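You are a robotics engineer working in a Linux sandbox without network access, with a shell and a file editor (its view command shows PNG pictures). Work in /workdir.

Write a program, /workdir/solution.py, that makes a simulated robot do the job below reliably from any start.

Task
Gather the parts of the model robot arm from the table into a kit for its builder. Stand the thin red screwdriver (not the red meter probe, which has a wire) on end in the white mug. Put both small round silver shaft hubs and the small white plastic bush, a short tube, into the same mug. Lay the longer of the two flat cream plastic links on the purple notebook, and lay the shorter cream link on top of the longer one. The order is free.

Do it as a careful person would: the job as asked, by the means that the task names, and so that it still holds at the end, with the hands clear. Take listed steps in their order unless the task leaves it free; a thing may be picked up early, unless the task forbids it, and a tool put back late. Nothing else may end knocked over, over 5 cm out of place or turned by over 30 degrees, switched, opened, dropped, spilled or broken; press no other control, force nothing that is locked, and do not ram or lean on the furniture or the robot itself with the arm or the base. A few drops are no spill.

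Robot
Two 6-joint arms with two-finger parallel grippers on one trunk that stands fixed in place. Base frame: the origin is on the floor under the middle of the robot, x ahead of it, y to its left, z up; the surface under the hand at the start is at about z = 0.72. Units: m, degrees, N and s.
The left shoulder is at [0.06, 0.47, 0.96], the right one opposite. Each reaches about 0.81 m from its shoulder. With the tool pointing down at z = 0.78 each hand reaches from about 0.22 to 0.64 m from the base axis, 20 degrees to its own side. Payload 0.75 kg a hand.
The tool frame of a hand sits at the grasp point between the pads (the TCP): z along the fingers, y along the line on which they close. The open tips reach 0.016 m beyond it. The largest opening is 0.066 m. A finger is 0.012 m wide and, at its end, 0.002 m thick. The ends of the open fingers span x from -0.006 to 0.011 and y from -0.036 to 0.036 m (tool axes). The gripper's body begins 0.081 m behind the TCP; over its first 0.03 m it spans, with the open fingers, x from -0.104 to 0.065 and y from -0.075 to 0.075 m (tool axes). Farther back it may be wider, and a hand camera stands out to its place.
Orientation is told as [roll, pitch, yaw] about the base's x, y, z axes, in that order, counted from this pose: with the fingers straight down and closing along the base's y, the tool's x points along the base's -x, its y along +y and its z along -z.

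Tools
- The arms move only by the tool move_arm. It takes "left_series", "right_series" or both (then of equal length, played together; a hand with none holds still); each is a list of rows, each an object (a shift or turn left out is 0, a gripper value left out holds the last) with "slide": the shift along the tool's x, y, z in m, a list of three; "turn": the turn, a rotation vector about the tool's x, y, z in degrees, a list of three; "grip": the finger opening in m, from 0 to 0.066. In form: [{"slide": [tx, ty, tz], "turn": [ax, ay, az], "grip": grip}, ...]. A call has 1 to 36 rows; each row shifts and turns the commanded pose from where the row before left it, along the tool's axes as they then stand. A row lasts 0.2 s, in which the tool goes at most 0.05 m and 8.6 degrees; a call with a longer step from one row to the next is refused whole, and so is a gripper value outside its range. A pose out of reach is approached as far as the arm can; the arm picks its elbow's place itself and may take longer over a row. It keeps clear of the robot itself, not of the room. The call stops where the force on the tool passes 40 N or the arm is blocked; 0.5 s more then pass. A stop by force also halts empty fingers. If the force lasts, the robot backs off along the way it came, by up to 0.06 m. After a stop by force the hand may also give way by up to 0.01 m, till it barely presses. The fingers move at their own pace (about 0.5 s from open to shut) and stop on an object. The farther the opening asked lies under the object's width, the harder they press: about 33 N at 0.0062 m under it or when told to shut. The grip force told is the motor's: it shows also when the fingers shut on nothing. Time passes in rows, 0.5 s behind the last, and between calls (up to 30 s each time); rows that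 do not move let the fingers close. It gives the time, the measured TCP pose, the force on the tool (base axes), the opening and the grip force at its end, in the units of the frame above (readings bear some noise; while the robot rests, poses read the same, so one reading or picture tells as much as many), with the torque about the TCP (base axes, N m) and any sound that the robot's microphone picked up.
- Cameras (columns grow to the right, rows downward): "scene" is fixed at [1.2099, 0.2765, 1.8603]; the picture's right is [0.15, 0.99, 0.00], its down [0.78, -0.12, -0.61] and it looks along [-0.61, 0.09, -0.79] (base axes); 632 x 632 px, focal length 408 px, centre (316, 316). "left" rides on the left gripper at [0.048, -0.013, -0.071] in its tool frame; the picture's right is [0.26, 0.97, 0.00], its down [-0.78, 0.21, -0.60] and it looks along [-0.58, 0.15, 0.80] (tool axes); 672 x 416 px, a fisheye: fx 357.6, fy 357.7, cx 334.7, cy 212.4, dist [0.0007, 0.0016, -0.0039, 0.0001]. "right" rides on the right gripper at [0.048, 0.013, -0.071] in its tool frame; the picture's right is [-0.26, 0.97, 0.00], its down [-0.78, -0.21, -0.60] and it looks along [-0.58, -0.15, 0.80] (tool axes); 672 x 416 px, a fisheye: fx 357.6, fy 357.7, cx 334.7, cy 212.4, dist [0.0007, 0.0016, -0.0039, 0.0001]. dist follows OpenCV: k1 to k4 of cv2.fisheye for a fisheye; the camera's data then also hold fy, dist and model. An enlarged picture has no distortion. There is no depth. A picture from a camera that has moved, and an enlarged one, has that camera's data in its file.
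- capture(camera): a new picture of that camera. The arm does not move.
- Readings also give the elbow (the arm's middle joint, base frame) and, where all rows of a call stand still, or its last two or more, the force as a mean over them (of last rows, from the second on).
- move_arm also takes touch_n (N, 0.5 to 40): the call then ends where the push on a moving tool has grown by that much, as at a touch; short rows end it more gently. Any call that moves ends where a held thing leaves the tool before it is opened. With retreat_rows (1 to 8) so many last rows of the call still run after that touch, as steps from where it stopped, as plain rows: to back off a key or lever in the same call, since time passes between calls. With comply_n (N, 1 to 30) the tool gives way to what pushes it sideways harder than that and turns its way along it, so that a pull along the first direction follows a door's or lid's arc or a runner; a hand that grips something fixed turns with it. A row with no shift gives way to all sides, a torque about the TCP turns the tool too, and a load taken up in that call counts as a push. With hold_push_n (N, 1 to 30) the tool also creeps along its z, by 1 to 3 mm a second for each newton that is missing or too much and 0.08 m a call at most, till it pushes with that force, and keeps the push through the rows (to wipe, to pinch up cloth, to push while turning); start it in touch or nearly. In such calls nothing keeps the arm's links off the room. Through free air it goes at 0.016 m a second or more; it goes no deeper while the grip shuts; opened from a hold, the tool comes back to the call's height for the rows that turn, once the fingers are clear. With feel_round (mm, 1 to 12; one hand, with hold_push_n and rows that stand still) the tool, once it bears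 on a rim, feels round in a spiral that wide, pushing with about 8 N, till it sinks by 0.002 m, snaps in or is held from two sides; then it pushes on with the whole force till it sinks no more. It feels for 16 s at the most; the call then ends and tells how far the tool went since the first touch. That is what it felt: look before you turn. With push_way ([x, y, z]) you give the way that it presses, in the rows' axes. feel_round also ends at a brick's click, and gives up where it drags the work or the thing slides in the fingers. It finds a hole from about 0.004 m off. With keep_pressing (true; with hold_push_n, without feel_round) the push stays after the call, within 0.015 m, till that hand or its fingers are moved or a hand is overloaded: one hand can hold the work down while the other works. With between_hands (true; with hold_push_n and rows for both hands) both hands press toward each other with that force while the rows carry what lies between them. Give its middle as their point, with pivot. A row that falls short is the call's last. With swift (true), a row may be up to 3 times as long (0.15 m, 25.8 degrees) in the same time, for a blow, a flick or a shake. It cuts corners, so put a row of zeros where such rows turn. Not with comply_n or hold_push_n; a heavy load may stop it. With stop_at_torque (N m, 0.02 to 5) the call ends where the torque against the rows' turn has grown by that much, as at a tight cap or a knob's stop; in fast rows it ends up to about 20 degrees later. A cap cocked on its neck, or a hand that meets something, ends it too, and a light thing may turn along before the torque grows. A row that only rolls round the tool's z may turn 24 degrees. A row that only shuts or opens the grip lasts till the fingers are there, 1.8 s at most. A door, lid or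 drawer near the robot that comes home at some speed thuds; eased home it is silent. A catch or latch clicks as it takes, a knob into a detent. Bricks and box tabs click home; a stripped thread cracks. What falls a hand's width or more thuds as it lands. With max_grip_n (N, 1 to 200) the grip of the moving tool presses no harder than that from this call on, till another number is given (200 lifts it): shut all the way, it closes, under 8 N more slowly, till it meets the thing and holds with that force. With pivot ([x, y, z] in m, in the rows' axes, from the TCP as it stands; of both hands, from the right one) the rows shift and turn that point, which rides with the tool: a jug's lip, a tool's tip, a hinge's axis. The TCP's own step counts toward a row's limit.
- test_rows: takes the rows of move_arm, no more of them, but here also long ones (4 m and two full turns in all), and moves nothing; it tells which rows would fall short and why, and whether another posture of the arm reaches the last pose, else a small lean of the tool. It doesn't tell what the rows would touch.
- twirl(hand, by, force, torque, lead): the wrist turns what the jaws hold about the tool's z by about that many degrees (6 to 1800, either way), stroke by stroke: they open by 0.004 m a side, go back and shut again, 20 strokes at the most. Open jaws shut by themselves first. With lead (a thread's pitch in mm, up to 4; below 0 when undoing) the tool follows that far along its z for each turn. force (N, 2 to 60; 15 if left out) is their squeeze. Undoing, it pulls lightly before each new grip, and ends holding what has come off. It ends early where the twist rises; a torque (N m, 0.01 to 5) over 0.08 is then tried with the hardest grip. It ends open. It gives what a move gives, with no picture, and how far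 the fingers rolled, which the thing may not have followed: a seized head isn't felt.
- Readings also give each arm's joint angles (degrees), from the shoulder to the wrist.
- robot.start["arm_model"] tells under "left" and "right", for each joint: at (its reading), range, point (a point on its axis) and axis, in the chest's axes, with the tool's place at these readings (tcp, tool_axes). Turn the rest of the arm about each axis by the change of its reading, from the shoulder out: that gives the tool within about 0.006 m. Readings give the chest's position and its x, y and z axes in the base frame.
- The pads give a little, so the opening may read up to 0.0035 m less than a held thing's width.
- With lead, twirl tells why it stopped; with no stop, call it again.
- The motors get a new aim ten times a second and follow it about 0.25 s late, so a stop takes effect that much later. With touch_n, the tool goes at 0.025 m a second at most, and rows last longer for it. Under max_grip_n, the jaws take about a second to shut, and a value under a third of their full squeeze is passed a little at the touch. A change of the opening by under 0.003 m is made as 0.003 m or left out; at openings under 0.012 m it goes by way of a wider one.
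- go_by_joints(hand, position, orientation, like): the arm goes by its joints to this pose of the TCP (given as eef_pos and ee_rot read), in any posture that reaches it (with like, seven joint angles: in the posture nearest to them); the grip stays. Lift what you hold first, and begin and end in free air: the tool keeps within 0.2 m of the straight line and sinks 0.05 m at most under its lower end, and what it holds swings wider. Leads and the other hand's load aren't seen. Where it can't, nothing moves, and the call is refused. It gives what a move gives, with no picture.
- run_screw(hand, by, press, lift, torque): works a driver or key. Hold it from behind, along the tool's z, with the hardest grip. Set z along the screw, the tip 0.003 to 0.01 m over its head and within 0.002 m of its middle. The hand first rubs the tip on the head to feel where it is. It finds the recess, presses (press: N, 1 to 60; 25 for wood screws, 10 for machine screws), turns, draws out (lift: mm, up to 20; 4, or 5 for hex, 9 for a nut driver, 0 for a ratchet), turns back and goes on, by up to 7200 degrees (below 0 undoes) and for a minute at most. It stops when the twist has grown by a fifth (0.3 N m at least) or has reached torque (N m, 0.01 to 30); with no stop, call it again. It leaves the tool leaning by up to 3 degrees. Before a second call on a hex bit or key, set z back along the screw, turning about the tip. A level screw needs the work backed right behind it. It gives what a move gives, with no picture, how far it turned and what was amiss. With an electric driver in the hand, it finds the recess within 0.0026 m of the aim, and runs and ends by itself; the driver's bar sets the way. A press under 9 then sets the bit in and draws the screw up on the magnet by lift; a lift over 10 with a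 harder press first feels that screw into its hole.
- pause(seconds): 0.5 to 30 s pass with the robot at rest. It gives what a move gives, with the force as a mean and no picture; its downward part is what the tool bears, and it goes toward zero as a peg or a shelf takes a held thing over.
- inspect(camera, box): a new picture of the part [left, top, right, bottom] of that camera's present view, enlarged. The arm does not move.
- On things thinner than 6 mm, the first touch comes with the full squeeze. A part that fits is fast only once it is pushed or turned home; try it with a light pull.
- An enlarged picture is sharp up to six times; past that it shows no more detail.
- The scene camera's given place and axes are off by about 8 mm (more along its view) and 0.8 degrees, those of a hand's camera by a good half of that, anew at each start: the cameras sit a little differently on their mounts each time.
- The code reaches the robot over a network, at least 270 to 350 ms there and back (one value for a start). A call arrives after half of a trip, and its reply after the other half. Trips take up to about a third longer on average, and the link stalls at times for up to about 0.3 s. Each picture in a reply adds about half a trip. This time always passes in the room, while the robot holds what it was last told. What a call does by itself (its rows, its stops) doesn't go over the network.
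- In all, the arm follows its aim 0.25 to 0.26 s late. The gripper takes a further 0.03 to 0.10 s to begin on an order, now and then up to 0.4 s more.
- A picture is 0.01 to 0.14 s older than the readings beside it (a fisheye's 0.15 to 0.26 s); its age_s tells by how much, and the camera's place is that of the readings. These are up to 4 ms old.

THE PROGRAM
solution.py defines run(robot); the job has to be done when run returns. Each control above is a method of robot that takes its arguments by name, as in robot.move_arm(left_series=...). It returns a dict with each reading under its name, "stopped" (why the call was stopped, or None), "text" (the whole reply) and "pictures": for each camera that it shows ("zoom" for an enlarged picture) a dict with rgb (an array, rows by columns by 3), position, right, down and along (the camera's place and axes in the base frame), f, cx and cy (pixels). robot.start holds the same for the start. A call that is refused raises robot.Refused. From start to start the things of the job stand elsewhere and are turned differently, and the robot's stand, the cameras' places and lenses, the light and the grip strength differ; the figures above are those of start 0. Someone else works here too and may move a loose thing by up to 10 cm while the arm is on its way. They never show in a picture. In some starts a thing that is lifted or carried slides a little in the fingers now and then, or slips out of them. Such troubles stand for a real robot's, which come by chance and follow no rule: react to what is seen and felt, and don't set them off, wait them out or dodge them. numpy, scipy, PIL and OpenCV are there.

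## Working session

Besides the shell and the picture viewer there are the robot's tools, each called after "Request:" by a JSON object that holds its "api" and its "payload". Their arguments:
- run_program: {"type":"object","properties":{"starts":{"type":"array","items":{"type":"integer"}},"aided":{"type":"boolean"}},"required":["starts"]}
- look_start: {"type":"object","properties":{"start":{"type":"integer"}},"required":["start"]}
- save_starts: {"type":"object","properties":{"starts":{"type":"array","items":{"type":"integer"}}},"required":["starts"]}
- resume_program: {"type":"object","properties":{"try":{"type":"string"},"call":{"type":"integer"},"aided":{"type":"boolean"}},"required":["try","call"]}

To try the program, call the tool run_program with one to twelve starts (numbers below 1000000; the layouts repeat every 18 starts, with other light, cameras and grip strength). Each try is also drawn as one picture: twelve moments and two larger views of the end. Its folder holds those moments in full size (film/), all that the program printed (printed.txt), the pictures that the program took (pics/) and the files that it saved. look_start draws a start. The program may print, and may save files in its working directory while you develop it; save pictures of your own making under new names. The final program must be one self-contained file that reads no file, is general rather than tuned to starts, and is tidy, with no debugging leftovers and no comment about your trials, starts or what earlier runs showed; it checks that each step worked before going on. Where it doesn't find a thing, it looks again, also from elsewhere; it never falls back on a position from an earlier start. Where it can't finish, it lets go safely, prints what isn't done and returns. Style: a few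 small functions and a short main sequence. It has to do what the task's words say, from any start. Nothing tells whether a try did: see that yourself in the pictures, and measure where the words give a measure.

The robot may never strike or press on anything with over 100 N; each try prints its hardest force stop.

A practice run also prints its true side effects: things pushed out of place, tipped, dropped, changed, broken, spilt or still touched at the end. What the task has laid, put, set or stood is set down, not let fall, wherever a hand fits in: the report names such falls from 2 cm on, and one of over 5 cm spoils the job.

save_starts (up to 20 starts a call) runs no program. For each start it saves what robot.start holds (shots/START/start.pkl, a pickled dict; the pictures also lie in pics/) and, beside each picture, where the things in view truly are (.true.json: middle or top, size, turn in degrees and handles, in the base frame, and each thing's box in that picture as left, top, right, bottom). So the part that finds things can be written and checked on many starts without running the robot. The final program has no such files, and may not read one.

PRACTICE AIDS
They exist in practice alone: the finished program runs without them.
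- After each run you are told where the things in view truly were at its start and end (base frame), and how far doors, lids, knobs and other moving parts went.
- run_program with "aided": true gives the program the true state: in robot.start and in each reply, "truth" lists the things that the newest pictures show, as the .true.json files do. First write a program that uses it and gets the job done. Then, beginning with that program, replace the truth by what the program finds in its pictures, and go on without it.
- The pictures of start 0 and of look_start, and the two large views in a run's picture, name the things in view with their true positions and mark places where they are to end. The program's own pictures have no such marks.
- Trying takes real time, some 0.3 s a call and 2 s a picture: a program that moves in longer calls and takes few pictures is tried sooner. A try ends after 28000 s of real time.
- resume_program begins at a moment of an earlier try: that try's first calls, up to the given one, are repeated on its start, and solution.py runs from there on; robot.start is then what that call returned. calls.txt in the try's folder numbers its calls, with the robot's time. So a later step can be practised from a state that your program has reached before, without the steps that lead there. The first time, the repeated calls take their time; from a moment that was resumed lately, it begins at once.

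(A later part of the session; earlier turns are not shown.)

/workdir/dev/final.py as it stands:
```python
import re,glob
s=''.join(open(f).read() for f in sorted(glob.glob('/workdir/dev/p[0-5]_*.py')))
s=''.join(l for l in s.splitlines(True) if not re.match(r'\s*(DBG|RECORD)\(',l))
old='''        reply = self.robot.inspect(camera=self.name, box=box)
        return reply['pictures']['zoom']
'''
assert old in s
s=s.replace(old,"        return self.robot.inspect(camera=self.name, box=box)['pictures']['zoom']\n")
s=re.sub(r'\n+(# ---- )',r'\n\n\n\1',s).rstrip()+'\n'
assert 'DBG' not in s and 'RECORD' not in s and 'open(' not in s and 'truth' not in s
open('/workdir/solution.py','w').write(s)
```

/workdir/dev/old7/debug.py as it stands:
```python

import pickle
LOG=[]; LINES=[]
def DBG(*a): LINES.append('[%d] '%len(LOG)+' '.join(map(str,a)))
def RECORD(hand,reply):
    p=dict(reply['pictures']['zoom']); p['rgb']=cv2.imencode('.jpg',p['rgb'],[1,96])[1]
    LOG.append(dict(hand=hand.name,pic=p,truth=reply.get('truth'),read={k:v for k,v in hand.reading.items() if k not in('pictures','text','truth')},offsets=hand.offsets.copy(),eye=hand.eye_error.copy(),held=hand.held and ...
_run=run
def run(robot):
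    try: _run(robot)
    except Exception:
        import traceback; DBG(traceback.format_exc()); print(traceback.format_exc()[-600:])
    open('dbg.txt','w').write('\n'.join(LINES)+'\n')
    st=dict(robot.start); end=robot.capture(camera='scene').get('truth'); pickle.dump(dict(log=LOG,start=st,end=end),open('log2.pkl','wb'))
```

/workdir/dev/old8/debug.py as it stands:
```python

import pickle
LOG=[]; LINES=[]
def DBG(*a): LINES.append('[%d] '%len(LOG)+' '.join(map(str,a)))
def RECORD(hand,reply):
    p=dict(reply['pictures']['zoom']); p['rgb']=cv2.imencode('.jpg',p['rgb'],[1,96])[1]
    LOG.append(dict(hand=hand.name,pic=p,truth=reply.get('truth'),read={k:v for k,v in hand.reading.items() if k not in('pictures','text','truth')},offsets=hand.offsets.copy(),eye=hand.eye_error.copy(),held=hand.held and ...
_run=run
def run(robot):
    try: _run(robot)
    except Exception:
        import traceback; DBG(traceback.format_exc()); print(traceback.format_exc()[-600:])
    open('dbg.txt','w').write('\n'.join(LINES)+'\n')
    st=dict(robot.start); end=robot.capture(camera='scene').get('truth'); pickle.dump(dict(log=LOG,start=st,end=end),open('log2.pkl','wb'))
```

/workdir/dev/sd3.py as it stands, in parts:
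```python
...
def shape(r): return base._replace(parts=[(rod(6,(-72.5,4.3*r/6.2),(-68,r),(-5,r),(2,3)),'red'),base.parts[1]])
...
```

Request:
{"api": "run_program", "payload": {"starts": [129,132,134,136,141,145], "aided": true}}

```text
start 129: the program ran to its end; ended at 212 s after 81 calls; force stops 0; side effects: none; picture: runs/029_start129/film.png
truly, at the start (base frame, m): insulated screwdriver middle [0.277, 0.399, 0.726], turned 0.0 degrees; mug middle [0.395, -0.336, 0.767], turned 89.0 degrees; motor stand middle [0.797, 0.854, 0.799], turned -98.0 degrees; shaft hub middle [0.299, -0.009, 0.726], turned 151.0 degrees; shaft hub middle [0.292, -0.208, 0.726], turned -123.0 degrees; nylon bush middle [0.292, -0.332, 0.73], turned 89.0 degrees; long link middle [0.383, 0.206, 0.728], turned -21.0 degrees; notebook middle [0.502, -0.134, 0.729], turned 178.0 degrees; short link middle [0.52, 0.029, 0.728], turned 9.0 degrees; circuit board middle [0.57, 0.11, 0.726], turned -85.0 degrees
truly, at the end (base frame, m): insulated screwdriver middle [0.401, -0.362, 0.787], turned 21.0 degrees; mug middle [0.395, -0.336, 0.767], turned 90.0 degrees; motor stand middle [0.797, 0.854, 0.799], turned -98.0 degrees; shaft hub middle [0.299, -0.009, 0.726], turned 151.0 degrees; shaft hub middle [0.292, -0.208, 0.726], turned -123.0 degrees; nylon bush middle [0.292, -0.332, 0.73], turned 89.0 degrees; long link middle [0.383, 0.206, 0.728], turned -21.0 degrees; notebook middle [0.502, -0.134, 0.729], turned 178.0 degrees; short link middle [0.52, 0.029, 0.728], turned 9.0 degrees; wiring sheet middle [0.6, -0.38, 0.72], its own corners [[0.534, -0.27, 0.72], [0.519, -0.48, 0.721], [0.666, -0.49, 0.721], [0.681, -0.28, 0.72]], 100%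 lying open; test probe middle [0.554, 0.64, 0.726], turned -90.0 degrees
truly, parts that move: spray button slides from 0 (shut) to 6 (open) mm: -0 at the start, -0 to -0 on the way, -0 at the end; space bar slides from 0 (shut) to 2 (open) mm: -0 at the start, -0 to -0 on the way, -0 at the end; enter key slides from 0 (shut) to 2 (open) mm: -0 at the start, -0 to -0 on the way, -0 at the end
[20] light 0.0125 4.5
[20] PEEK r 26 foot 6 top 152 mugtop 95
[20] eased [ 1.  -0.4  0.9 -5.7 -2.9  6.7] 0.0125 3.6
[20] PEEK r 26 foot 6 top 150 mugtop 99
[21] PEEK r 9 foot 3 top 132 mugtop 95

start 132: the program ran to its end; ended at 208 s after 82 calls; force stops 0; side effects: none; picture: runs/029_start132/film.png
truly, at the start (base frame, m): insulated screwdriver middle [0.373, 0.299, 0.726], turned -30.0 degrees; mug middle [0.451, -0.413, 0.767], turned -128.0 degrees; motor stand middle [0.797, 0.854, 0.799], turned -98.0 degrees; shaft hub middle [0.295, -0.113, 0.726], turned 56.0 degrees; shaft hub middle [0.335, -0.168, 0.726], turned -50.0 degrees; nylon bush middle [0.342, -0.357, 0.73], turned -103.0 degrees; long link middle [0.32, 0.143, 0.728], turned 89.0 degrees; notebook middle [0.452, -0.136, 0.726], turned -173.0 degrees; short link middle [0.458, 0.119, 0.728], turned 7.0 degrees; circuit board middle [0.57, 0.11, 0.726], turned -85.0 degrees; cross screwdriver middle [0.68, 0.07, 0.735], turned -86.0 degrees
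truly, at the end (base frame, m): insulated screwdriver middle [0.468, -0.406, 0.787], turned 53.0 degrees; mug middle [0.451, -0.413, 0.767], turned -128.0 degrees; motor stand middle [0.797, 0.854, 0.799], turned -98.0 degrees; shaft hub middle [0.295, -0.113, 0.726], turned 56.0 degrees; shaft hub middle [0.335, -0.168, 0.726], turned -50.0 degrees; nylon bush middle [0.342, -0.357, 0.73], turned -103.0 degrees; long link middle [0.32, 0.143, 0.728], turned 89.0 degrees; notebook middle [0.452, -0.136, 0.726], turned -173.0 degrees; short link middle [0.458, 0.119, 0.728], turned 7.0 degrees; wiring sheet middle [0.6, -0.38, 0.72], its own corners [[0.533, -0.27, 0.72], [0.519, -0.48, 0.721], [0.666, -0.49, 0.721], [0.681, -0.281, 0.72]], 100% lying open; test probe middle [0.554, 0.64, 0.726], turned -90.0 degrees
truly, parts that move: spray button slides from 0 (shut) to 6 (open) mm: -0 at the start, -0 to -0 on the way, -0 at the end; space bar slides from 0 (shut) to 2 (open) mm: -0 at the start, -0 to -0 on the way, -0 at the end; enter key slides from 0 (shut) to 2 (open) mm: -0 at the start, -0 to -0 on the way, -0 at the end; kitchen scale tare button slides from 0 (shut) to 2 (open) mm: -0 at the start, -0 to -0 on the way, -0 at the end
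[20] light 0.0121 3.6
[20] PEEK r 17 foot 6 top 152 mugtop 95
[20] eased [ 0.   0.   0.  -0.2  0.4 -0. ] 0.0105 10.3
[20] PEEK r 21 foot 6 top 152 mugtop 95
[21] PEEK r 10 foot 3 top 131 mugtop 95

start 134: the program ran to its end; ended at 242 s after 88 calls; force stops 0; side effects: none; picture: runs/029_start134/film.png
truly, at the start (base frame, m): insulated screwdriver middle [0.424, 0.338, 0.726], turned 131.0 degrees; mug middle [0.369, -0.415, 0.767], turned -43.0 degrees; motor stand middle [0.747, 0.854, 0.799], turned -98.0 degrees; shaft hub middle [0.318, -0.041, 0.726], turned -29.0 degrees; shaft hub middle [0.293, -0.09, 0.726], turned 179.0 degrees; nylon bush middle [0.333, -0.237, 0.73], turned 135.0 degrees; long link middle [0.386, 0.106, 0.728], turned -12.0 degrees; notebook middle [0.463, -0.113, 0.729], turned -175.0 degrees; short link middle [0.415, 0.223, 0.728], turned 172.0 degrees; circuit board middle [0.52, 0.11, 0.726], turned -85.0 degrees; cross screwdriver middle [0.63, 0.07, 0.735], turned -86.0 degrees; spray button middle [0.69, -0.23, 0.844], slid to -0.0 (shut 0.0, open 0.006)
truly, at the end (base frame, m): insulated screwdriver middle [0.35, -0.409, 0.787], turned -19.0 degrees; mug middle [0.369, -0.415, 0.767], turned -43.0 degrees; motor stand middle [0.747, 0.854, 0.799], turned -98.0 degrees; shaft hub middle [0.318, -0.041, 0.726], turned -29.0 degrees; shaft hub middle [0.293, -0.09, 0.726], turned 179.0 degrees; nylon bush middle [0.333, -0.237, 0.73], turned 135.0 degrees; long link middle [0.386, 0.106, 0.728], turned -12.0 degrees; notebook middle [0.463, -0.113, 0.729], turned -175.0 degrees; short link middle [0.415, 0.223, 0.728], turned 172.0 degrees; wiring sheet middle [0.55, -0.38, 0.72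], its own corners [[0.483, -0.27, 0.72], [0.469, -0.48, 0.721], [0.616, -0.49, 0.721], [0.631, -0.281, 0.72]], 100% lying open; test probe middle [0.504, 0.64, 0.726], turned -90.0 degrees; red meter lead middle [0.59, 0.485, 0.726]
truly, parts that move: spray button slides from 0 (shut) to 6 (open) mm: -0 at the start, -0 to -0 on the way, -0 at the end; space bar slides from 0 (shut) to 2 (open) mm: -0 at the start, -0 to -0 on the way, -0 at the end; enter key slides from 0 (shut) to 2 (open) mm: -0 at the start, -0 to -0 on the way, -0 at the end
[21] light 0.013 2.4
[21] PEEK r 27 foot 6 top 151 mugtop 96
[21] eased [ 1.6  0.9  1.4  4.9 -2.9  4.8] 0.0128 1.8
[21] PEEK r 27 foot 6 top 151 mugtop 98
[22] PEEK r 9 foot 3 top 131 mugtop 95

start 136: the program ran to its end; ended at 204 s after 80 calls; force stops 0; side effects: none; picture: runs/029_start136/film.png
truly, at the start (base frame, m): insulated screwdriver middle [0.522, 0.42, 0.726], turned -149.0 degrees; mug middle [0.456, -0.298, 0.767], turned 3.0 degrees; motor stand middle [0.847, 0.954, 0.799], turned -98.0 degrees; shaft hub middle [0.365, -0.093, 0.726], turned -105.0 degrees; shaft hub middle [0.405, -0.067, 0.726], turned -152.0 degrees; nylon bush middle [0.374, -0.175, 0.73], turned -24.0 degrees; long link middle [0.372, 0.277, 0.728], turned -150.0 degrees; notebook middle [0.534, 0.003, 0.726], turned -7.0 degrees; short link middle [0.506, 0.232, 0.728], turned 104.0 degrees; circuit board middle [0.62, 0.21, 0.726], turned -85.0 degrees
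truly, at the end (base frame, m): insulated screwdriver middle [0.432, -0.294, 0.787], turned 68.0 degrees; mug middle [0.456, -0.298, 0.767], turned 4.0 degrees; motor stand middle [0.847, 0.954, 0.799], turned -98.0 degrees; shaft hub middle [0.365, -0.093, 0.726], turned -105.0 degrees; shaft hub middle [0.405, -0.067, 0.726], turned -152.0 degrees; nylon bush middle [0.374, -0.175, 0.73], turned -24.0 degrees; long link middle [0.372, 0.277, 0.728], turned -150.0 degrees; notebook middle [0.534, 0.003, 0.726], turned -7.0 degrees; short link middle [0.506, 0.232, 0.728], turned 104.0 degrees
truly, parts that move: spray button slides from 0 (shut) to 6 (open) mm: -0 at the start, -0 to -0 on the way, -0 at the end; enter key slides from 0 (shut) to 2 (open) mm: -0 at the start, -0 to -0 on the way, -0 at the end; space bar slides from 0 (shut) to 2 (open) mm: -0 at the start, -0 to -0 on the way, -0 at the end
[20] light 0.0124 4.4
[20] PEEK r 30 foot 6 top 152 mugtop 95
[20] eased [-0.6  0.2  0.1 -2.8 -4.2  5. ] 0.0126 2.4
[20] PEEK r 31 foot 6 top 152 mugtop 98
[21] PEEK r 7 foot 3 top 130 mugtop 95

start 141: the program ran to its end; ended at 220 s after 81 calls; force stops 0; side effects: none; picture: runs/029_start141/film.png
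truly, at the start (base frame, m): insulated screwdriver middle [0.339, 0.253, 0.726], turned 170.0 degrees; mug middle [0.44, -0.292, 0.767], turned -76.0 degrees; motor stand middle [0.847, 0.954, 0.799], turned -98.0 degrees; shaft hub middle [0.341, -0.077, 0.726], turned 9.0 degrees; shaft hub middle [0.41, -0.045, 0.726], turned 18.0 degrees; nylon bush middle [0.336, -0.164, 0.73], turned 147.0 degrees; long link middle [0.41, 0.169, 0.728], turned -90.0 degrees; notebook middle [0.543, -0.063, 0.729], turned -90.0 degrees; short link middle [0.443, 0.289, 0.728], turned 5.0 degrees
truly, at the end (base frame, m): insulated screwdriver middle [0.442, -0.281, 0.787], turned 28.0 degrees; mug middle [0.44, -0.292, 0.767], turned -76.0 degrees; motor stand middle [0.847, 0.954, 0.799], turned -98.0 degrees; shaft hub middle [0.341, -0.077, 0.726], turned 9.0 degrees; shaft hub middle [0.41, -0.045, 0.726], turned 18.0 degrees; nylon bush middle [0.336, -0.164, 0.73], turned 147.0 degrees; long link middle [0.41, 0.169, 0.728], turned -90.0 degrees; notebook middle [0.543, -0.063, 0.729], turned -90.0 degrees; short link middle [0.443, 0.289, 0.728], turned 5.0 degrees
truly, parts that move: spray button slides from 0 (shut) to 6 (open) mm: -0 at the start, -0 to -0 on the way, -0 at the end; top pedestal drawer slides from 0 (shut) to 455 (open) mm: 0 at the start, 0 to 0 on the way, 0 at the end
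[20] light 0.0126 3.6
[20] PEEK r 28 foot 9 top 155 mugtop 95
[20] eased [0.9 0.1 1.6 4.2 0.  4.1] 0.0126 4.1
[20] PEEK r 27 foot 5 top 151 mugtop 96
[21] PEEK r 10 foot 3 top 131 mugtop 95

start 145: the program ran to its end; ended at 212 s after 81 calls; force stops 0; side effects: none; picture: runs/029_start145/film.png
truly, at the start (base frame, m): insulated screwdriver middle [0.384, 0.364, 0.726], turned 43.0 degrees; mug middle [0.43, -0.388, 0.767], turned 175.0 degrees; motor stand middle [0.797, 0.854, 0.799], turned -98.0 degrees; shaft hub middle [0.311, -0.153, 0.726], turned -138.0 degrees; shaft hub middle [0.404, -0.24, 0.726], turned -127.0 degrees; nylon bush middle [0.32, -0.308, 0.73], turned -130.0 degrees; long link middle [0.328, 0.056, 0.728], turned -53.0 degrees; notebook middle [0.516, -0.078, 0.729], turned 89.0 degrees; short link middle [0.497, 0.22, 0.728], turned -145.0 degrees; circuit board middle [0.57, 0.11, 0.726], turned -85.0 degrees; cross screwdriver middle [0.68, 0.07, 0.735], turned -86.0 degrees
truly, at the end (base frame, m): insulated screwdriver middle [0.467, -0.41, 0.799], turned 16.0 degrees; mug middle [0.43, -0.389, 0.767], turned 175.0 degrees; motor stand middle [0.797, 0.854, 0.799], turned -98.0 degrees; shaft hub middle [0.311, -0.153, 0.726], turned -138.0 degrees; shaft hub middle [0.404, -0.24, 0.726], turned -127.0 degrees; nylon bush middle [0.32, -0.308, 0.73], turned -130.0 degrees; long link middle [0.328, 0.056, 0.728], turned -53.0 degrees; notebook middle [0.516, -0.078, 0.729], turned 89.0 degrees; short link middle [0.497, 0.22, 0.728], turned -145.0 degrees; wiring sheet middle [0.6, -0.38, 0.72], its own corners [[0.533, -0.27, 0.72], [0.519, -0.48, 0.721], [0.666, -0.49, 0.721], [0.681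, -0.281, 0.72]], 100% lying open; test probe middle [0.554, 0.64, 0.726], turned -90.0 degrees
truly, parts that move: spray button slides from 0 (shut) to 6 (open) mm: -0 at the start, -0 to -0 on the way, -0 at the end; space bar slides from 0 (shut) to 2 (open) mm: -0 at the start, -0 to -0 on the way, -0 at the end; enter key slides from 0 (shut) to 2 (open) mm: -0 at the start, -0 to -0 on the way, -0 at the end; top pedestal drawer slides from 0 (shut) to 455 (open) mm: 0 at the start, 0 to 0 on the way, 0 at the end; sprung minus contact slides from 0 (shut) to 4 (open) mm: -0 at the start, -0 to -0 on the way, -0 at the end
[20] light 0.0125 4.3
[20] PEEK r 25 foot 6 top 152 mugtop 95
[20] eased [-1.2 -1.2  0.4 -4.4 -2.9 11.1] 0.0127 3.6
[20] PEEK r 26 foot 6 top 152 mugtop 95
[21] PEEK r 26 foot 6 top 152 mugtop 95
```

```bash
cd /workdir && cp dev/old8/p[0-5]_*.py dev/old8/debug.py dev/ && python dev/final.py && cmp solution.py runs/028_start138/solution.py && cmp solution.py dev/old8/solution.py && echo identical
```

```text
identical
```

Request:
{"api": "run_program", "payload": {"starts": [150,151,152,153,154,155,156,157,158,159,160,161]}}

```text
start 150: the program ran to its end; ended at 495 s after 231 calls; force stops 0; side effects: none; picture: runs/030_start150/film.png
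truly, at the start (base frame, m): insulated screwdriver middle [0.373, 0.299, 0.726], turned -30.0 degrees; mug middle [0.451, -0.413, 0.767], turned -128.0 degrees; motor stand middle [0.797, 0.854, 0.799], turned -98.0 degrees; shaft hub middle [0.295, -0.113, 0.726], turned 57.0 degrees; shaft hub middle [0.335, -0.168, 0.726], turned -50.0 degrees; nylon bush middle [0.342, -0.357, 0.73], turned -103.0 degrees; long link middle [0.32, 0.143, 0.728], turned 89.0 degrees; notebook middle [0.452, -0.136, 0.726], turned -173.0 degrees; short link middle [0.458, 0.119, 0.728], turned 7.0 degrees; circuit board middle [0.57, 0.11, 0.726], turned -85.0 degrees
truly, at the end (base frame, m): insulated screwdriver middle [0.461, -0.422, 0.793], turned 64.0 degrees; mug middle [0.451, -0.413, 0.767], turned -128.0 degrees; motor stand middle [0.797, 0.854, 0.799], turned -98.0 degrees; shaft hub middle [0.462, -0.396, 0.733], turned 86.0 degrees; shaft hub middle [0.478, -0.409, 0.735], turned 128.0 degrees; nylon bush middle [0.443, -0.391, 0.738], turned -114.0 degrees; long link middle [0.448, -0.133, 0.741], turned 97.0 degrees; notebook middle [0.452, -0.136, 0.726], turned -173.0 degrees; short link middle [0.45, -0.168, 0.758], turned 96.0 degrees; wiring sheet middle [0.6, -0.38, 0.72], its own corners [[0.534, -0.27, 0.72], [0.519, -0.48, 0.721], [0.666, -0.49, 0.721], [0.681, -0.28, 0.72]], 100% lying open; test probe middle [0.554, 0.64, 0.726], turned -90.0 degrees; red meter lead middle [0.64, 0.485, 0.726]
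truly, parts that move: spray button slides from 0 (shut) to 6 (open) mm: -0 at the start, -0 to -0 on the way, -0 at the end; space bar slides from 0 (shut) to 2 (open) mm: -0 at the start, -0 to -0 on the way, -0 at the end; enter key slides from 0 (shut) to 2 (open) mm: -0 at the start, -0 to -0 on the way, -0 at the end; kitchen scale tare button slides from 0 (shut) to 2 (open) mm: -0 at the start, -0 to -0 on the way, -0 at the end; sprung minus contact slides from 0 (shut) to 4 (open) mm: -0 at the start, -0 to -0 on the way, -0 at the end
The kit is complete.

start 151: the program ran to its end; ended at 458 s after 206 calls; force stops 0; side effects: none; picture: runs/030_start151/film.png
truly, at the start (base frame, m): insulated screwdriver middle [0.375, 0.438, 0.726], turned -6.0 degrees; mug middle [0.399, -0.211, 0.767], turned -177.0 degrees; motor stand middle [0.847, 0.954, 0.799], turned -98.0 degrees; shaft hub middle [0.399, 0.038, 0.726], turned -134.0 degrees; shaft hub middle [0.413, -0.055, 0.726], turned 177.0 degrees; nylon bush middle [0.406, -0.103, 0.73], turned 81.0 degrees; long link middle [0.399, 0.254, 0.728], turned 124.0 degrees; notebook middle [0.557, -0.035, 0.729], turned 108.0 degrees; short link middle [0.508, 0.112, 0.728], turned 4.0 degrees
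truly, at the end (base frame, m): insulated screwdriver middle [0.439, -0.215, 0.796], turned 107.0 degrees; mug middle [0.399, -0.211, 0.767], turned -178.0 degrees; motor stand middle [0.847, 0.954, 0.799], turned -98.0 degrees; shaft hub middle [0.407, -0.211, 0.733], turned -134.0 degrees; shaft hub middle [0.441, -0.206, 0.735], turned 18.0 degrees; nylon bush middle [0.418, -0.191, 0.737], turned -12.0 degrees; long link middle [0.556, -0.035, 0.744], turned -57.0 degrees; notebook middle [0.556, -0.034, 0.729], turned 109.0 degrees; short link middle [0.533, -0.004, 0.76], turned -72.0 degrees
truly, parts that move: spray button slides from 0 (shut) to 6 (open) mm: -0 at the start, -0 to -0 on the way, -0 at the end
The kit is complete.

start 152: the program ran to its end; ended at 424 s after 194 calls; force stops 0; side effects: none; picture: runs/030_start152/film.png
truly, at the start (base frame, m): insulated screwdriver middle [0.424, 0.338, 0.726], turned 131.0 degrees; mug middle [0.369, -0.415, 0.767], turned -43.0 degrees; motor stand middle [0.747, 0.854, 0.799], turned -98.0 degrees; shaft hub middle [0.318, -0.041, 0.726], turned -29.0 degrees; shaft hub middle [0.293, -0.09, 0.726], turned 179.0 degrees; nylon bush middle [0.333, -0.237, 0.73], turned 135.0 degrees; long link middle [0.386, 0.106, 0.728], turned -12.0 degrees; notebook middle [0.463, -0.113, 0.729], turned -175.0 degrees; short link middle [0.415, 0.223, 0.728], turned 172.0 degrees; circuit board middle [0.52, 0.11, 0.726], turned -85.0 degrees; spray button middle [0.69, -0.23, 0.844], slid to -0.0 (shut 0.0, open 0.006); iron cord middle [0.631, -0.11, 0.726]; wiring sheet middle [0.55, -0.38, 0.72], its own corners [[0.483, -0.27, 0.72], [0.469, -0.48, 0.721], [0.616,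 -0.49, 0.721], [0.631, -0.281, 0.72]], 100% lying open; cross screwdriver middle [0.63, 0.07, 0.735], turned -86.0 degrees; alcohol sprayer middle [0.69, -0.23, 0.776], turned -90.0 degrees; rechargeable cell middle [0.67, -0.277, 0.727], turned -82.0 degrees
truly, at the end (base frame, m): insulated screwdriver middle [0.351, -0.43, 0.799], turned 14.0 degrees; mug middle [0.369, -0.415, 0.767], turned -43.0 degrees; motor stand middle [0.747, 0.854, 0.799], turned -98.0 degrees; shaft hub middle [0.356, -0.405, 0.733], turned -61.0 degrees; shaft hub middle [0.377, -0.416, 0.737], turned 62.0 degrees; nylon bush middle [0.357, -0.403, 0.749], turned 151.0 degrees; long link middle [0.459, -0.113, 0.744], turned -55.0 degrees; notebook middle [0.462, -0.112, 0.729], turned -175.0 degrees; short link middle [0.436, -0.085, 0.76], turned -70.0 degrees; wiring sheet middle [0.55, -0.38, 0.72], its own corners [[0.483, -0.27, 0.72], [0.469, -0.48, 0.721], [0.616, -0.49, 0.721], [0.631, -0.281, 0.72]], 100% lying open; test probe middle [0.504, 0.64, 0.726], turned -90.0 degrees; red meter lead middle [0.59, 0.485, 0.726]
truly, parts that move: spray button slides from 0 (shut) to 6 (open) mm: -0 at the start, -0 to -0 on the way, -0 at the end; space bar slides from 0 (shut) to 2 (open) mm: -0 at the start, -0 to -0 on the way, -0 at the end; enter key slides from 0 (shut) to 2 (open) mm: -0 at the start, -0 to -0 on the way, -0 at the end; solder wire slides from 0 (shut) to 45 (open) mm: 0 at the start, 0 to 0 on the way, 0 at the end
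The kit is complete.

start 153: the program ran to its end; ended at 548 s after 241 calls; force stops 0; side effects: none; picture: runs/030_start153/film.png
truly, at the start (base frame, m): insulated screwdriver middle [0.319, 0.355, 0.726], turned 111.0 degrees; mug middle [0.349, -0.382, 0.767], turned 46.0 degrees; motor stand middle [0.797, 0.904, 0.799], turned -98.0 degrees; shaft hub middle [0.302, -0.03, 0.726], turned -120.0 degrees; shaft hub middle [0.356, -0.016, 0.726], turned -75.0 degrees; nylon bush middle [0.472, -0.173, 0.73], turned -154.0 degrees; long link middle [0.34, 0.205, 0.728], turned -167.0 degrees; notebook middle [0.495, -0.062, 0.729], turned 87.0 degrees; short link middle [0.358, 0.091, 0.728], turned 153.0 degrees; circuit board middle [0.57, 0.16, 0.726], turned -85.0 degrees; spray button middle [0.74, -0.18, 0.844], slid to -0.0 (shut 0.0, open 0.006); iron cord middle [0.681, -0.059, 0.726]; wiring sheet middle [0.6, -0.33, 0.72], its own corners [[0.534, -0.22, 0.72], [0.519, -0.43, 0.721], [0.666, -0.44, 0.721], [0.681, -0.23, 0.72]], 100% lying open
truly, at the end (base frame, m): insulated screwdriver middle [0.343, -0.42, 0.798], turned 54.0 degrees; mug middle [0.348, -0.382, 0.767], turned 46.0 degrees; motor stand middle [0.797, 0.904, 0.799], turned -98.0 degrees; shaft hub middle [0.356, -0.38, 0.735], turned -21.0 degrees; shaft hub middle [0.336, -0.396, 0.733], turned -14.0 degrees; nylon bush middle [0.342, -0.387, 0.747], turned -148.0 degrees; long link middle [0.498, -0.063, 0.744], turned 145.0 degrees; notebook middle [0.495, -0.062, 0.729], turned 87.0 degrees; short link middle [0.525, -0.092, 0.761], turned 175.0 degrees; wiring sheet middle [0.6, -0.33, 0.72], its own corners [[0.534, -0.22, 0.72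], [0.519, -0.43, 0.721], [0.666, -0.44, 0.721], [0.681, -0.23, 0.72]], 100% lying open
truly, parts that move: spray button slides from 0 (shut) to 6 (open) mm: -0 at the start, -0 to -0 on the way, -0 at the end; space bar slides from 0 (shut) to 2 (open) mm: -0 at the start, -0 to -0 on the way, -0 at the end; enter key slides from 0 (shut) to 2 (open) mm: -0 at the start, -0 to -0 on the way, -0 at the end
The kit is complete.

start 154: the program ran to its end; ended at 430 s after 194 calls; force stops 0; side effects: none; picture: runs/030_start154/film.png
truly, at the start (base frame, m): insulated screwdriver middle [0.522, 0.42, 0.726], turned -149.0 degrees; mug middle [0.456, -0.298, 0.767], turned 3.0 degrees; motor stand middle [0.847, 0.954, 0.799], turned -98.0 degrees; shaft hub middle [0.365, -0.093, 0.726], turned -105.0 degrees; shaft hub middle [0.405, -0.067, 0.726], turned -152.0 degrees; nylon bush middle [0.374, -0.175, 0.73], turned -24.0 degrees; long link middle [0.372, 0.277, 0.728], turned -150.0 degrees; notebook middle [0.534, 0.003, 0.726], turned -7.0 degrees; short link middle [0.506, 0.232, 0.728], turned 104.0 degrees; circuit board middle [0.62, 0.21, 0.726], turned -85.0 degrees; cross screwdriver middle [0.73, 0.17, 0.735], turned -86.0 degrees
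truly, at the end (base frame, m): insulated screwdriver middle [0.432, -0.326, 0.799], turned 15.0 degrees; mug middle [0.456, -0.298, 0.767], turned 3.0 degrees; motor stand middle [0.847, 0.954, 0.799], turned -98.0 degrees; shaft hub middle [0.448, -0.32, 0.737], turned -177.0 degrees; shaft hub middle [0.441, -0.295, 0.733], turned -123.0 degrees; nylon bush middle [0.423, -0.281, 0.74], turned 4.0 degrees; long link middle [0.537, 0.0, 0.741], turned -66.0 degrees; notebook middle [0.533, 0.004, 0.726], turned -6.0 degrees; short link middle [0.52, 0.034, 0.758], turned -67.0 degrees
truly, parts that move: spray button slides from 0 (shut) to 6 (open) mm: -0 at the start, -0 to -0 on the way, -0 at the end; enter key slides from 0 (shut) to 2 (open) mm: -0 at the start, -0 to -0 on the way, -0 at the end; space bar slides from 0 (shut) to 2 (open) mm: -0 at the start, -0 to -0 on the way, -0 at the end
The kit is complete.

start 155: the program ran to its end; ended at 458 s after 213 calls; force stops 0; side effects: none; picture: runs/030_start155/film.png
truly, at the start (base frame, m): insulated screwdriver middle [0.461, 0.295, 0.726], turned -29.0 degrees; mug middle [0.341, -0.405, 0.767], turned 142.0 degrees; motor stand middle [0.797, 0.854, 0.799], turned -98.0 degrees; shaft hub middle [0.327, -0.105, 0.726], turned 5.0 degrees; shaft hub middle [0.332, -0.215, 0.726], turned -140.0 degrees; nylon bush middle [0.438, -0.233, 0.73], turned 24.0 degrees; long link middle [0.335, 0.081, 0.728], turned 9.0 degrees; notebook middle [0.499, -0.11, 0.729], turned -90.0 degrees; short link middle [0.375, 0.169, 0.728], turned 158.0 degrees; spray button middle [0.74, -0.23, 0.844], slid to -0.0 (shut 0.0, open 0.006); wiring sheet middle [0.6, -0.38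, 0.72], its own corners [[0.533, -0.27, 0.72], [0.519, -0.48, 0.721], [0.666, -0.49, 0.721], [0.681, -0.281, 0.72]], 100% lying open; circuit board middle [0.57, 0.11, 0.726], turned -85.0 degrees
truly, at the end (base frame, m): insulated screwdriver middle [0.357, -0.442, 0.798], turned -17.0 degrees; mug middle [0.341, -0.405, 0.767], turned 142.0 degrees; motor stand middle [0.797, 0.854, 0.799], turned -98.0 degrees; shaft hub middle [0.356, -0.416, 0.745], turned 6.0 degrees; shaft hub middle [0.357, -0.416, 0.733], turned -139.0 degrees; nylon bush middle [0.378, -0.417, 0.74], turned -16.0 degrees; long link middle [0.499, -0.112, 0.744], turned 1.0 degrees; notebook middle [0.497, -0.111, 0.729], turned -90.0 degrees; short link middle [0.463, -0.116, 0.76], turned 1.0 degrees; wiring sheet middle [0.6, -0.38, 0.72], its own corners [[0.533, -0.27, 0.72], [0.519, -0.48, 0.721], [0.666, -0.49, 0.721], [0.681, -0.281, 0.72]], 100% lying open; test probe middle [0.554, 0.64, 0.726], turned -90.0 degrees
truly, parts that move: spray button slides from 0 (shut) to 6 (open) mm: -0 at the start, -0 to -0 on the way, -0 at the end; space bar slides from 0 (shut) to 2 (open) mm: -0 at the start, -0 to -0 on the way, -0 at the end; enter key slides from 0 (shut) to 2 (open) mm: -0 at the start, -0 to -0 on the way, -0 at the end
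The kit is complete.

start 156: the program ran to its end; ended at 521 s after 233 calls; force stops 0; side effects: none; picture: runs/030_start156/film.png
truly, at the start (base frame, m): insulated screwdriver middle [0.387, 0.293, 0.726], turned 158.0 degrees; mug middle [0.394, -0.337, 0.767], turned 159.0 degrees; motor stand middle [0.747, 0.904, 0.799], turned -98.0 degrees; shaft hub middle [0.261, 0.013, 0.726], turned -95.0 degrees; shaft hub middle [0.301, -0.026, 0.726], turned 87.0 degrees; nylon bush middle [0.324, -0.172, 0.73], turned -170.0 degrees; long link middle [0.314, 0.165, 0.728], turned 3.0 degrees; notebook middle [0.449, -0.06, 0.729], turned -90.0 degrees; short link middle [0.421, 0.083, 0.728], turned 4.0 degrees; circuit board middle [0.52, 0.16, 0.726], turned -85.0 degrees; cross screwdriver middle [0.63, 0.12, 0.735], turned -86.0 degrees
truly, at the end (base frame, m): insulated screwdriver middle [0.424, -0.367, 0.799], turned 61.0 degrees; mug middle [0.394, -0.337, 0.767], turned 159.0 degrees; motor stand middle [0.747, 0.904, 0.799], turned -98.0 degrees; shaft hub middle [0.412, -0.343, 0.733], turned -93.0 degrees; shaft hub middle [0.435, -0.335, 0.737], turned 79.0 degrees; nylon bush middle [0.417, -0.324, 0.737], turned 162.0 degrees; long link middle [0.452, -0.064, 0.744], turned 149.0 degrees; notebook middle [0.448, -0.059, 0.729], turned -90.0 degrees; short link middle [0.483, -0.085, 0.762], turned 149.0 degrees; wiring sheet middle [0.55, -0.33, 0.72], its own corners [[0.483, -0.22, 0.72], [0.469, -0.43, 0.721], [0.616, -0.44, 0.721], [0.631, -0.231, 0.72]], 100% lying open; red meter lead middle [0.59, 0.535, 0.726]
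truly, parts that move: spray button slides from 0 (shut) to 6 (open) mm: -0 at the start, -0 to -0 on the way, -0 at the end; enter key slides from 0 (shut) to 2 (open) mm: -0 at the start, -0 to -0 on the way, -0 at the end; space bar slides from 0 (shut) to 2 (open) mm: -0 at the start, -0 to -0 on the way, -0 at the end; kitchen scale tare button slides from 0 (shut) to 2 (open) mm: -0 at the start, -0 to -0 on the way, -0 at the end
The kit is complete.

start 157: the program ran to its end; ended at 430 s after 198 calls; force stops 0; side effects: none; picture: runs/030_start157/film.png
truly, at the start (base frame, m): insulated screwdriver middle [0.421, 0.388, 0.726], turned 22.0 degrees; mug middle [0.319, -0.325, 0.767], turned 122.0 degrees; motor stand middle [0.747, 0.954, 0.799], turned -98.0 degrees; shaft hub middle [0.252, 0.014, 0.726], turned -18.0 degrees; shaft hub middle [0.252, -0.127, 0.726], turned -94.0 degrees; nylon bush middle [0.328, -0.206, 0.73], turned 53.0 degrees; long link middle [0.295, 0.181, 0.728], turned -167.0 degrees; notebook middle [0.445, -0.006, 0.726], turned -9.0 degrees; short link middle [0.419, 0.202, 0.728], turned -104.0 degrees; circuit board middle [0.52, 0.21, 0.726], turned -85.0 degrees; cross screwdriver middle [0.63, 0.17, 0.735], turned -86.0 degrees
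truly, at the end (base frame, m): insulated screwdriver middle [0.33, -0.366, 0.798], turned -35.0 degrees; mug middle [0.32, -0.325, 0.767], turned 122.0 degrees; motor stand middle [0.747, 0.954, 0.799], turned -98.0 degrees; shaft hub middle [0.33, -0.34, 0.733], turned -45.0 degrees; shaft hub middle [0.35, -0.35, 0.737], turned -105.0 degrees; nylon bush middle [0.326, -0.318, 0.74], turned -42.0 degrees; long link middle [0.45, -0.001, 0.741], turned -84.0 degrees; notebook middle [0.445, -0.006, 0.726], turned -9.0 degrees; short link middle [0.447, 0.034, 0.758], turned -85.0 degrees; wiring sheet middle [0.55, -0.28, 0.72], its own corners [[0.483, -0.17, 0.72], [0.469, -0.38, 0.721], [0.616, -0.39, 0.721], [0.631, -0.181, 0.72]], 100% lying open; circuit board middle [0.52, 0.21, 0.726], turned -85.0 degrees; red meter lead middle [0.59, 0.585, 0.726]
truly, parts that move: spray button slides from 0 (shut) to 6 (open) mm: -0 at the start, -0 to -0 on the way, -0 at the end; enter key slides from 0 (shut) to 2 (open) mm: -0 at the start, -0 to -0 on the way, -0 at the end; space bar slides from 0 (shut) to 2 (open) mm: -0 at the start, -0 to -0 on the way, -0 at the end; heat dial turns from 0 (shut) to 270 (open) degrees: 0 at the start, 0 to 0 on the way, 0 at the end
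The kit is complete.

start 158: the program ran to its end; ended at 442 s after 198 calls; force stops 0; side effects: none; picture: runs/030_start158/film.png
truly, at the start (base frame, m): insulated screwdriver middle [0.483, 0.428, 0.726], turned -40.0 degrees; mug middle [0.381, -0.209, 0.767], turned -82.0 degrees; motor stand middle [0.847, 0.954, 0.799], turned -98.0 degrees; shaft hub middle [0.415, 0.031, 0.726], turned -83.0 degrees; shaft hub middle [0.382, -0.089, 0.726], turned -24.0 degrees; nylon bush middle [0.4, -0.02, 0.73], turned 139.0 degrees; long link middle [0.412, 0.242, 0.728], turned 72.0 degrees; notebook middle [0.553, -0.051, 0.729], turned 173.0 degrees; short link middle [0.481, 0.111, 0.728], turned 7.0 degrees; circuit board middle [0.62, 0.21, 0.726], turned -85.0 degrees
truly, at the end (base frame, m): insulated screwdriver middle [0.382, -0.218, 0.799], turned -14.0 degrees; mug middle [0.381, -0.209, 0.767], turned -82.0 degrees; motor stand middle [0.847, 0.954, 0.799], turned -98.0 degrees; shaft hub middle [0.381, -0.195, 0.733], turned -82.0 degrees; shaft hub middle [0.375, -0.167, 0.734], turned 12.0 degrees; nylon bush middle [0.398, -0.185, 0.737], turned 112.0 degrees; long link middle [0.549, -0.05, 0.743], turned -37.0 degrees; notebook middle [0.552, -0.051, 0.728], turned 173.0 degrees; short link middle [0.521, -0.029, 0.76], turned -37.0 degrees
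truly, parts that move: spray button slides from 0 (shut) to 6 (open) mm: -0 at the start, -0 to -0 on the way, -0 at the end; enter key slides from 0 (shut) to 2 (open) mm: -0 at the start, -0 to -0 on the way, -0 at the end; space bar slides from 0 (shut) to 2 (open) mm: -0 at the start, -0 to -0 on the way, -0 at the end
The kit is complete.

start 159: the program ran to its end; ended at 422 s after 196 calls; force stops 0; side effects: none; picture: runs/030_start159/film.png
truly, at the start (base frame, m): insulated screwdriver middle [0.339, 0.253, 0.726], turned 170.0 degrees; mug middle [0.44, -0.292, 0.767], turned -76.0 degrees; motor stand middle [0.847, 0.954, 0.799], turned -98.0 degrees; shaft hub middle [0.341, -0.077, 0.726], turned 9.0 degrees; shaft hub middle [0.41, -0.045, 0.726], turned 18.0 degrees; nylon bush middle [0.336, -0.164, 0.73], turned 147.0 degrees; long link middle [0.41, 0.169, 0.728], turned -90.0 degrees; notebook middle [0.543, -0.063, 0.729], turned -90.0 degrees; short link middle [0.443, 0.289, 0.728], turned 5.0 degrees; circuit board middle [0.62, 0.21, 0.726], turned -85.0 degrees; wiring sheet middle [0.65, -0.28, 0.72], its own corners [[0.584, -0.17, 0.72], [0.569, -0.38, 0.721], [0.716, -0.39, 0.721], [0.731, -0.18, 0.72]], 100% lying open
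truly, at the end (base frame, m): insulated screwdriver middle [0.438, -0.303, 0.799], turned 32.0 degrees; mug middle [0.44, -0.292, 0.767], turned -76.0 degrees; motor stand middle [0.847, 0.954, 0.799], turned -98.0 degrees; shaft hub middle [0.44, -0.262, 0.733], turned -43.0 degrees; shaft hub middle [0.421, -0.255, 0.735], turned 98.0 degrees; nylon bush middle [0.434, -0.281, 0.738], turned 171.0 degrees; long link middle [0.544, -0.062, 0.744], turned -61.0 degrees; notebook middle [0.543, -0.062, 0.729], turned -90.0 degrees; short link middle [0.526, -0.03, 0.76], turned -61.0 degrees
truly, parts that move: spray button slides from 0 (shut) to 6 (open) mm: -0 at the start, -0 to -0 on the way, -0 at the end; enter key slides from 0 (shut) to 2 (open) mm: -0 at the start, -0 to -0 on the way, -0 at the end
The kit is complete.

start 160: the program ran to its end; ended at 423 s after 194 calls; force stops 0; side effects: none; picture: runs/030_start160/film.png
truly, at the start (base frame, m): insulated screwdriver middle [0.36, 0.368, 0.726], turned 57.0 degrees; mug middle [0.416, -0.38, 0.767], turned 110.0 degrees; motor stand middle [0.797, 0.904, 0.799], turned -98.0 degrees; shaft hub middle [0.357, -0.119, 0.726], turned -148.0 degrees; shaft hub middle [0.41, -0.207, 0.726], turned 146.0 degrees; nylon bush middle [0.328, -0.058, 0.73], turned 46.0 degrees; long link middle [0.34, 0.23, 0.728], turned -15.0 degrees; notebook middle [0.496, 0.009, 0.729], turned -82.0 degrees; short link middle [0.505, 0.287, 0.728], turned 4.0 degrees; circuit board middle [0.57, 0.16, 0.726], turned -85.0 degrees; cross screwdriver middle [0.68, 0.12, 0.735], turned -86.0 degrees
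truly, at the end (base frame, m): insulated screwdriver middle [0.422, -0.423, 0.798], turned 39.0 degrees; mug middle [0.416, -0.38, 0.767], turned 110.0 degrees; motor stand middle [0.797, 0.904, 0.799], turned -98.0 degrees; shaft hub middle [0.402, -0.381, 0.735], turned -88.0 degrees; shaft hub middle [0.425, -0.398, 0.733], turned 117.0 degrees; nylon bush middle [0.424, -0.375, 0.74], turned -48.0 degrees; long link middle [0.497, 0.007, 0.743], turned 158.0 degrees; notebook middle [0.496, 0.01, 0.728], turned -82.0 degrees; short link middle [0.544, -0.016, 0.761], turned -66.0 degrees; wiring sheet middle [0.6, -0.33, 0.72], its own corners [[0.533, -0.22, 0.72], [0.519, -0.43, 0.721], [0.666, -0.44, 0.721], [0.681, -0.231, 0.72]], 100% lying open
truly, parts that move: spray button slides from 0 (shut) to 6 (open) mm: -0 at the start, -0 to -0 on the way, -0 at the end; space bar slides from 0 (shut) to 2 (open) mm: -0 at the start, -0 to -0 on the way, -0 at the end; enter key slides from 0 (shut) to 2 (open) mm: -0 at the start, -0 to -0 on the way, -0 at the end; solder wire slides from 0 (shut) to 45 (open) mm: 0 at the start, 0 to 0 on the way, 0 at the end
The kit is complete.

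start 161: the program ran to its end; ended at 508 s after 227 calls; force stops 0; side effects: none; picture: runs/030_start161/film.png
truly, at the start (base frame, m): insulated screwdriver middle [0.343, 0.307, 0.726], turned -96.0 degrees; mug middle [0.455, -0.288, 0.767], turned 60.0 degrees; motor stand middle [0.797, 0.904, 0.799], turned -98.0 degrees; shaft hub middle [0.417, 0.075, 0.726], turned -84.0 degrees; shaft hub middle [0.391, -0.166, 0.726], turned -93.0 degrees; nylon bush middle [0.293, -0.208, 0.73], turned 60.0 degrees; long link middle [0.336, 0.128, 0.728], turned 74.0 degrees; notebook middle [0.494, -0.091, 0.729], turned 3.0 degrees; short link middle [0.463, 0.222, 0.728], turned 85.0 degrees; circuit board middle [0.57, 0.16, 0.726], turned -85.0 degrees; cross screwdriver middle [0.68, 0.12, 0.735], turned -86.0 degrees; spray button middle [0.74, -0.18, 0.844], slid to -0.0 (shut 0.0, open 0.006)
truly, at the end (base frame, m): insulated screwdriver middle [0.423, -0.292, 0.798], turned -152.0 degrees; mug middle [0.455, -0.288, 0.767], turned 60.0 degrees; motor stand middle [0.797, 0.904, 0.799], turned -98.0 degrees; shaft hub middle [0.434, -0.324, 0.735], turned 7.0 degrees; shaft hub middle [0.448, -0.302, 0.733], turned -62.0 degrees; nylon bush middle [0.447, -0.303, 0.749], turned 59.0 degrees; long link middle [0.5, -0.091, 0.744], turned 108.0 degrees; notebook middle [0.494, -0.091, 0.729], turned 3.0 degrees; short link middle [0.51, -0.129, 0.761], turned 104.0 degrees; wiring sheet middle [0.6, -0.33, 0.72], its own corners [[0.533, -0.22, 0.72], [0.519, -0.43, 0.721], [0.666, -0.44, 0.721], [0.681, -0.231, 0.72]], 100% lying open
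truly, parts that move: spray button slides from 0 (shut) to 6 (open) mm: -0 at the start, -0 to -0 on the way, -0 at the end; space bar slides from 0 (shut) to 2 (open) mm: -0 at the start, -0 to -0 on the way, -0 at the end; enter key slides from 0 (shut) to 2 (open) mm: -0 at the start, -0 to -0 on the way, -0 at the end; sprung minus contact slides from 0 (shut) to 4 (open) mm: -0 at the start, -0 to -0 on the way, -0 at the end
The kit is complete.
```

```bash
cd /workdir && cmp solution.py runs/030_start161/solution.py && echo same; python - <<'EOF'
import glob,cv2,numpy as np
runs=sorted(glob.glob('runs/028_*')+glob.glob('runs/030_*')); tiles=[]
for r in runs:
    fs=sorted(glob.glob(r+'/pics/*zoom.png')); a,b=cv2.imread(fs[-2]),cv2.imread(fs[-1]); h=a.shape[0]
    a=a[int(h*.25):int(h*.75),int(h*.25):int(h*.75)]
    t=np.hstack([cv2.resize(x,(165,165),interpolation=cv2.INTER_AREA) for x in (a,b)]); cv2.putText(t,r[-3:],(2,14),0,.5,(0,255,255),1); tiles.append(t)
    print(r[-3:],len(fs),end='; ')
cv2.imwrite('dev/m1.png',np.vstack([np.hstack(tiles[i:i+4]) for i in range(0,24,4)]))
for name,group in (('m2',(138,140,143,145,146)),('m3',(147,148,150,151)),('m4',(153,155,156,161))):
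    rows=[]
    for s in group:
        fs=sorted(glob.glob(f'runs/0[23][80]_start{s}/pics/*zoom.png'))[12:]
        ims=[cv2.resize(cv2.imread(f),(84,84),interpolation=cv2.INTER_AREA) for f in fs]
        cv2.putText(ims[0],str(s),(2,16),0,.6,(0,255,255),2)
        while len(ims)%16: ims.append(ims[0]*0)
        rows+=[np.hstack(ims[i:i+16]) for i in range(0,len(ims),16)]+[np.full((5,84*16,3),255,np.uint8)]
    cv2.imwrite(f'dev/{name}.png',np.vstack(rows))
EOF
```

```text
same
138 51; 139 48; 140 51; 141 48; 142 48; 143 53; 144 48; 145 54; 146 70; 147 53; 148 55; 149 48; 150 55; 151 50; 152 48; 153 59; 154 48; 155 51; 156 59; 157 48; 158 49; 159 48; 160 48; 161 56; 
```

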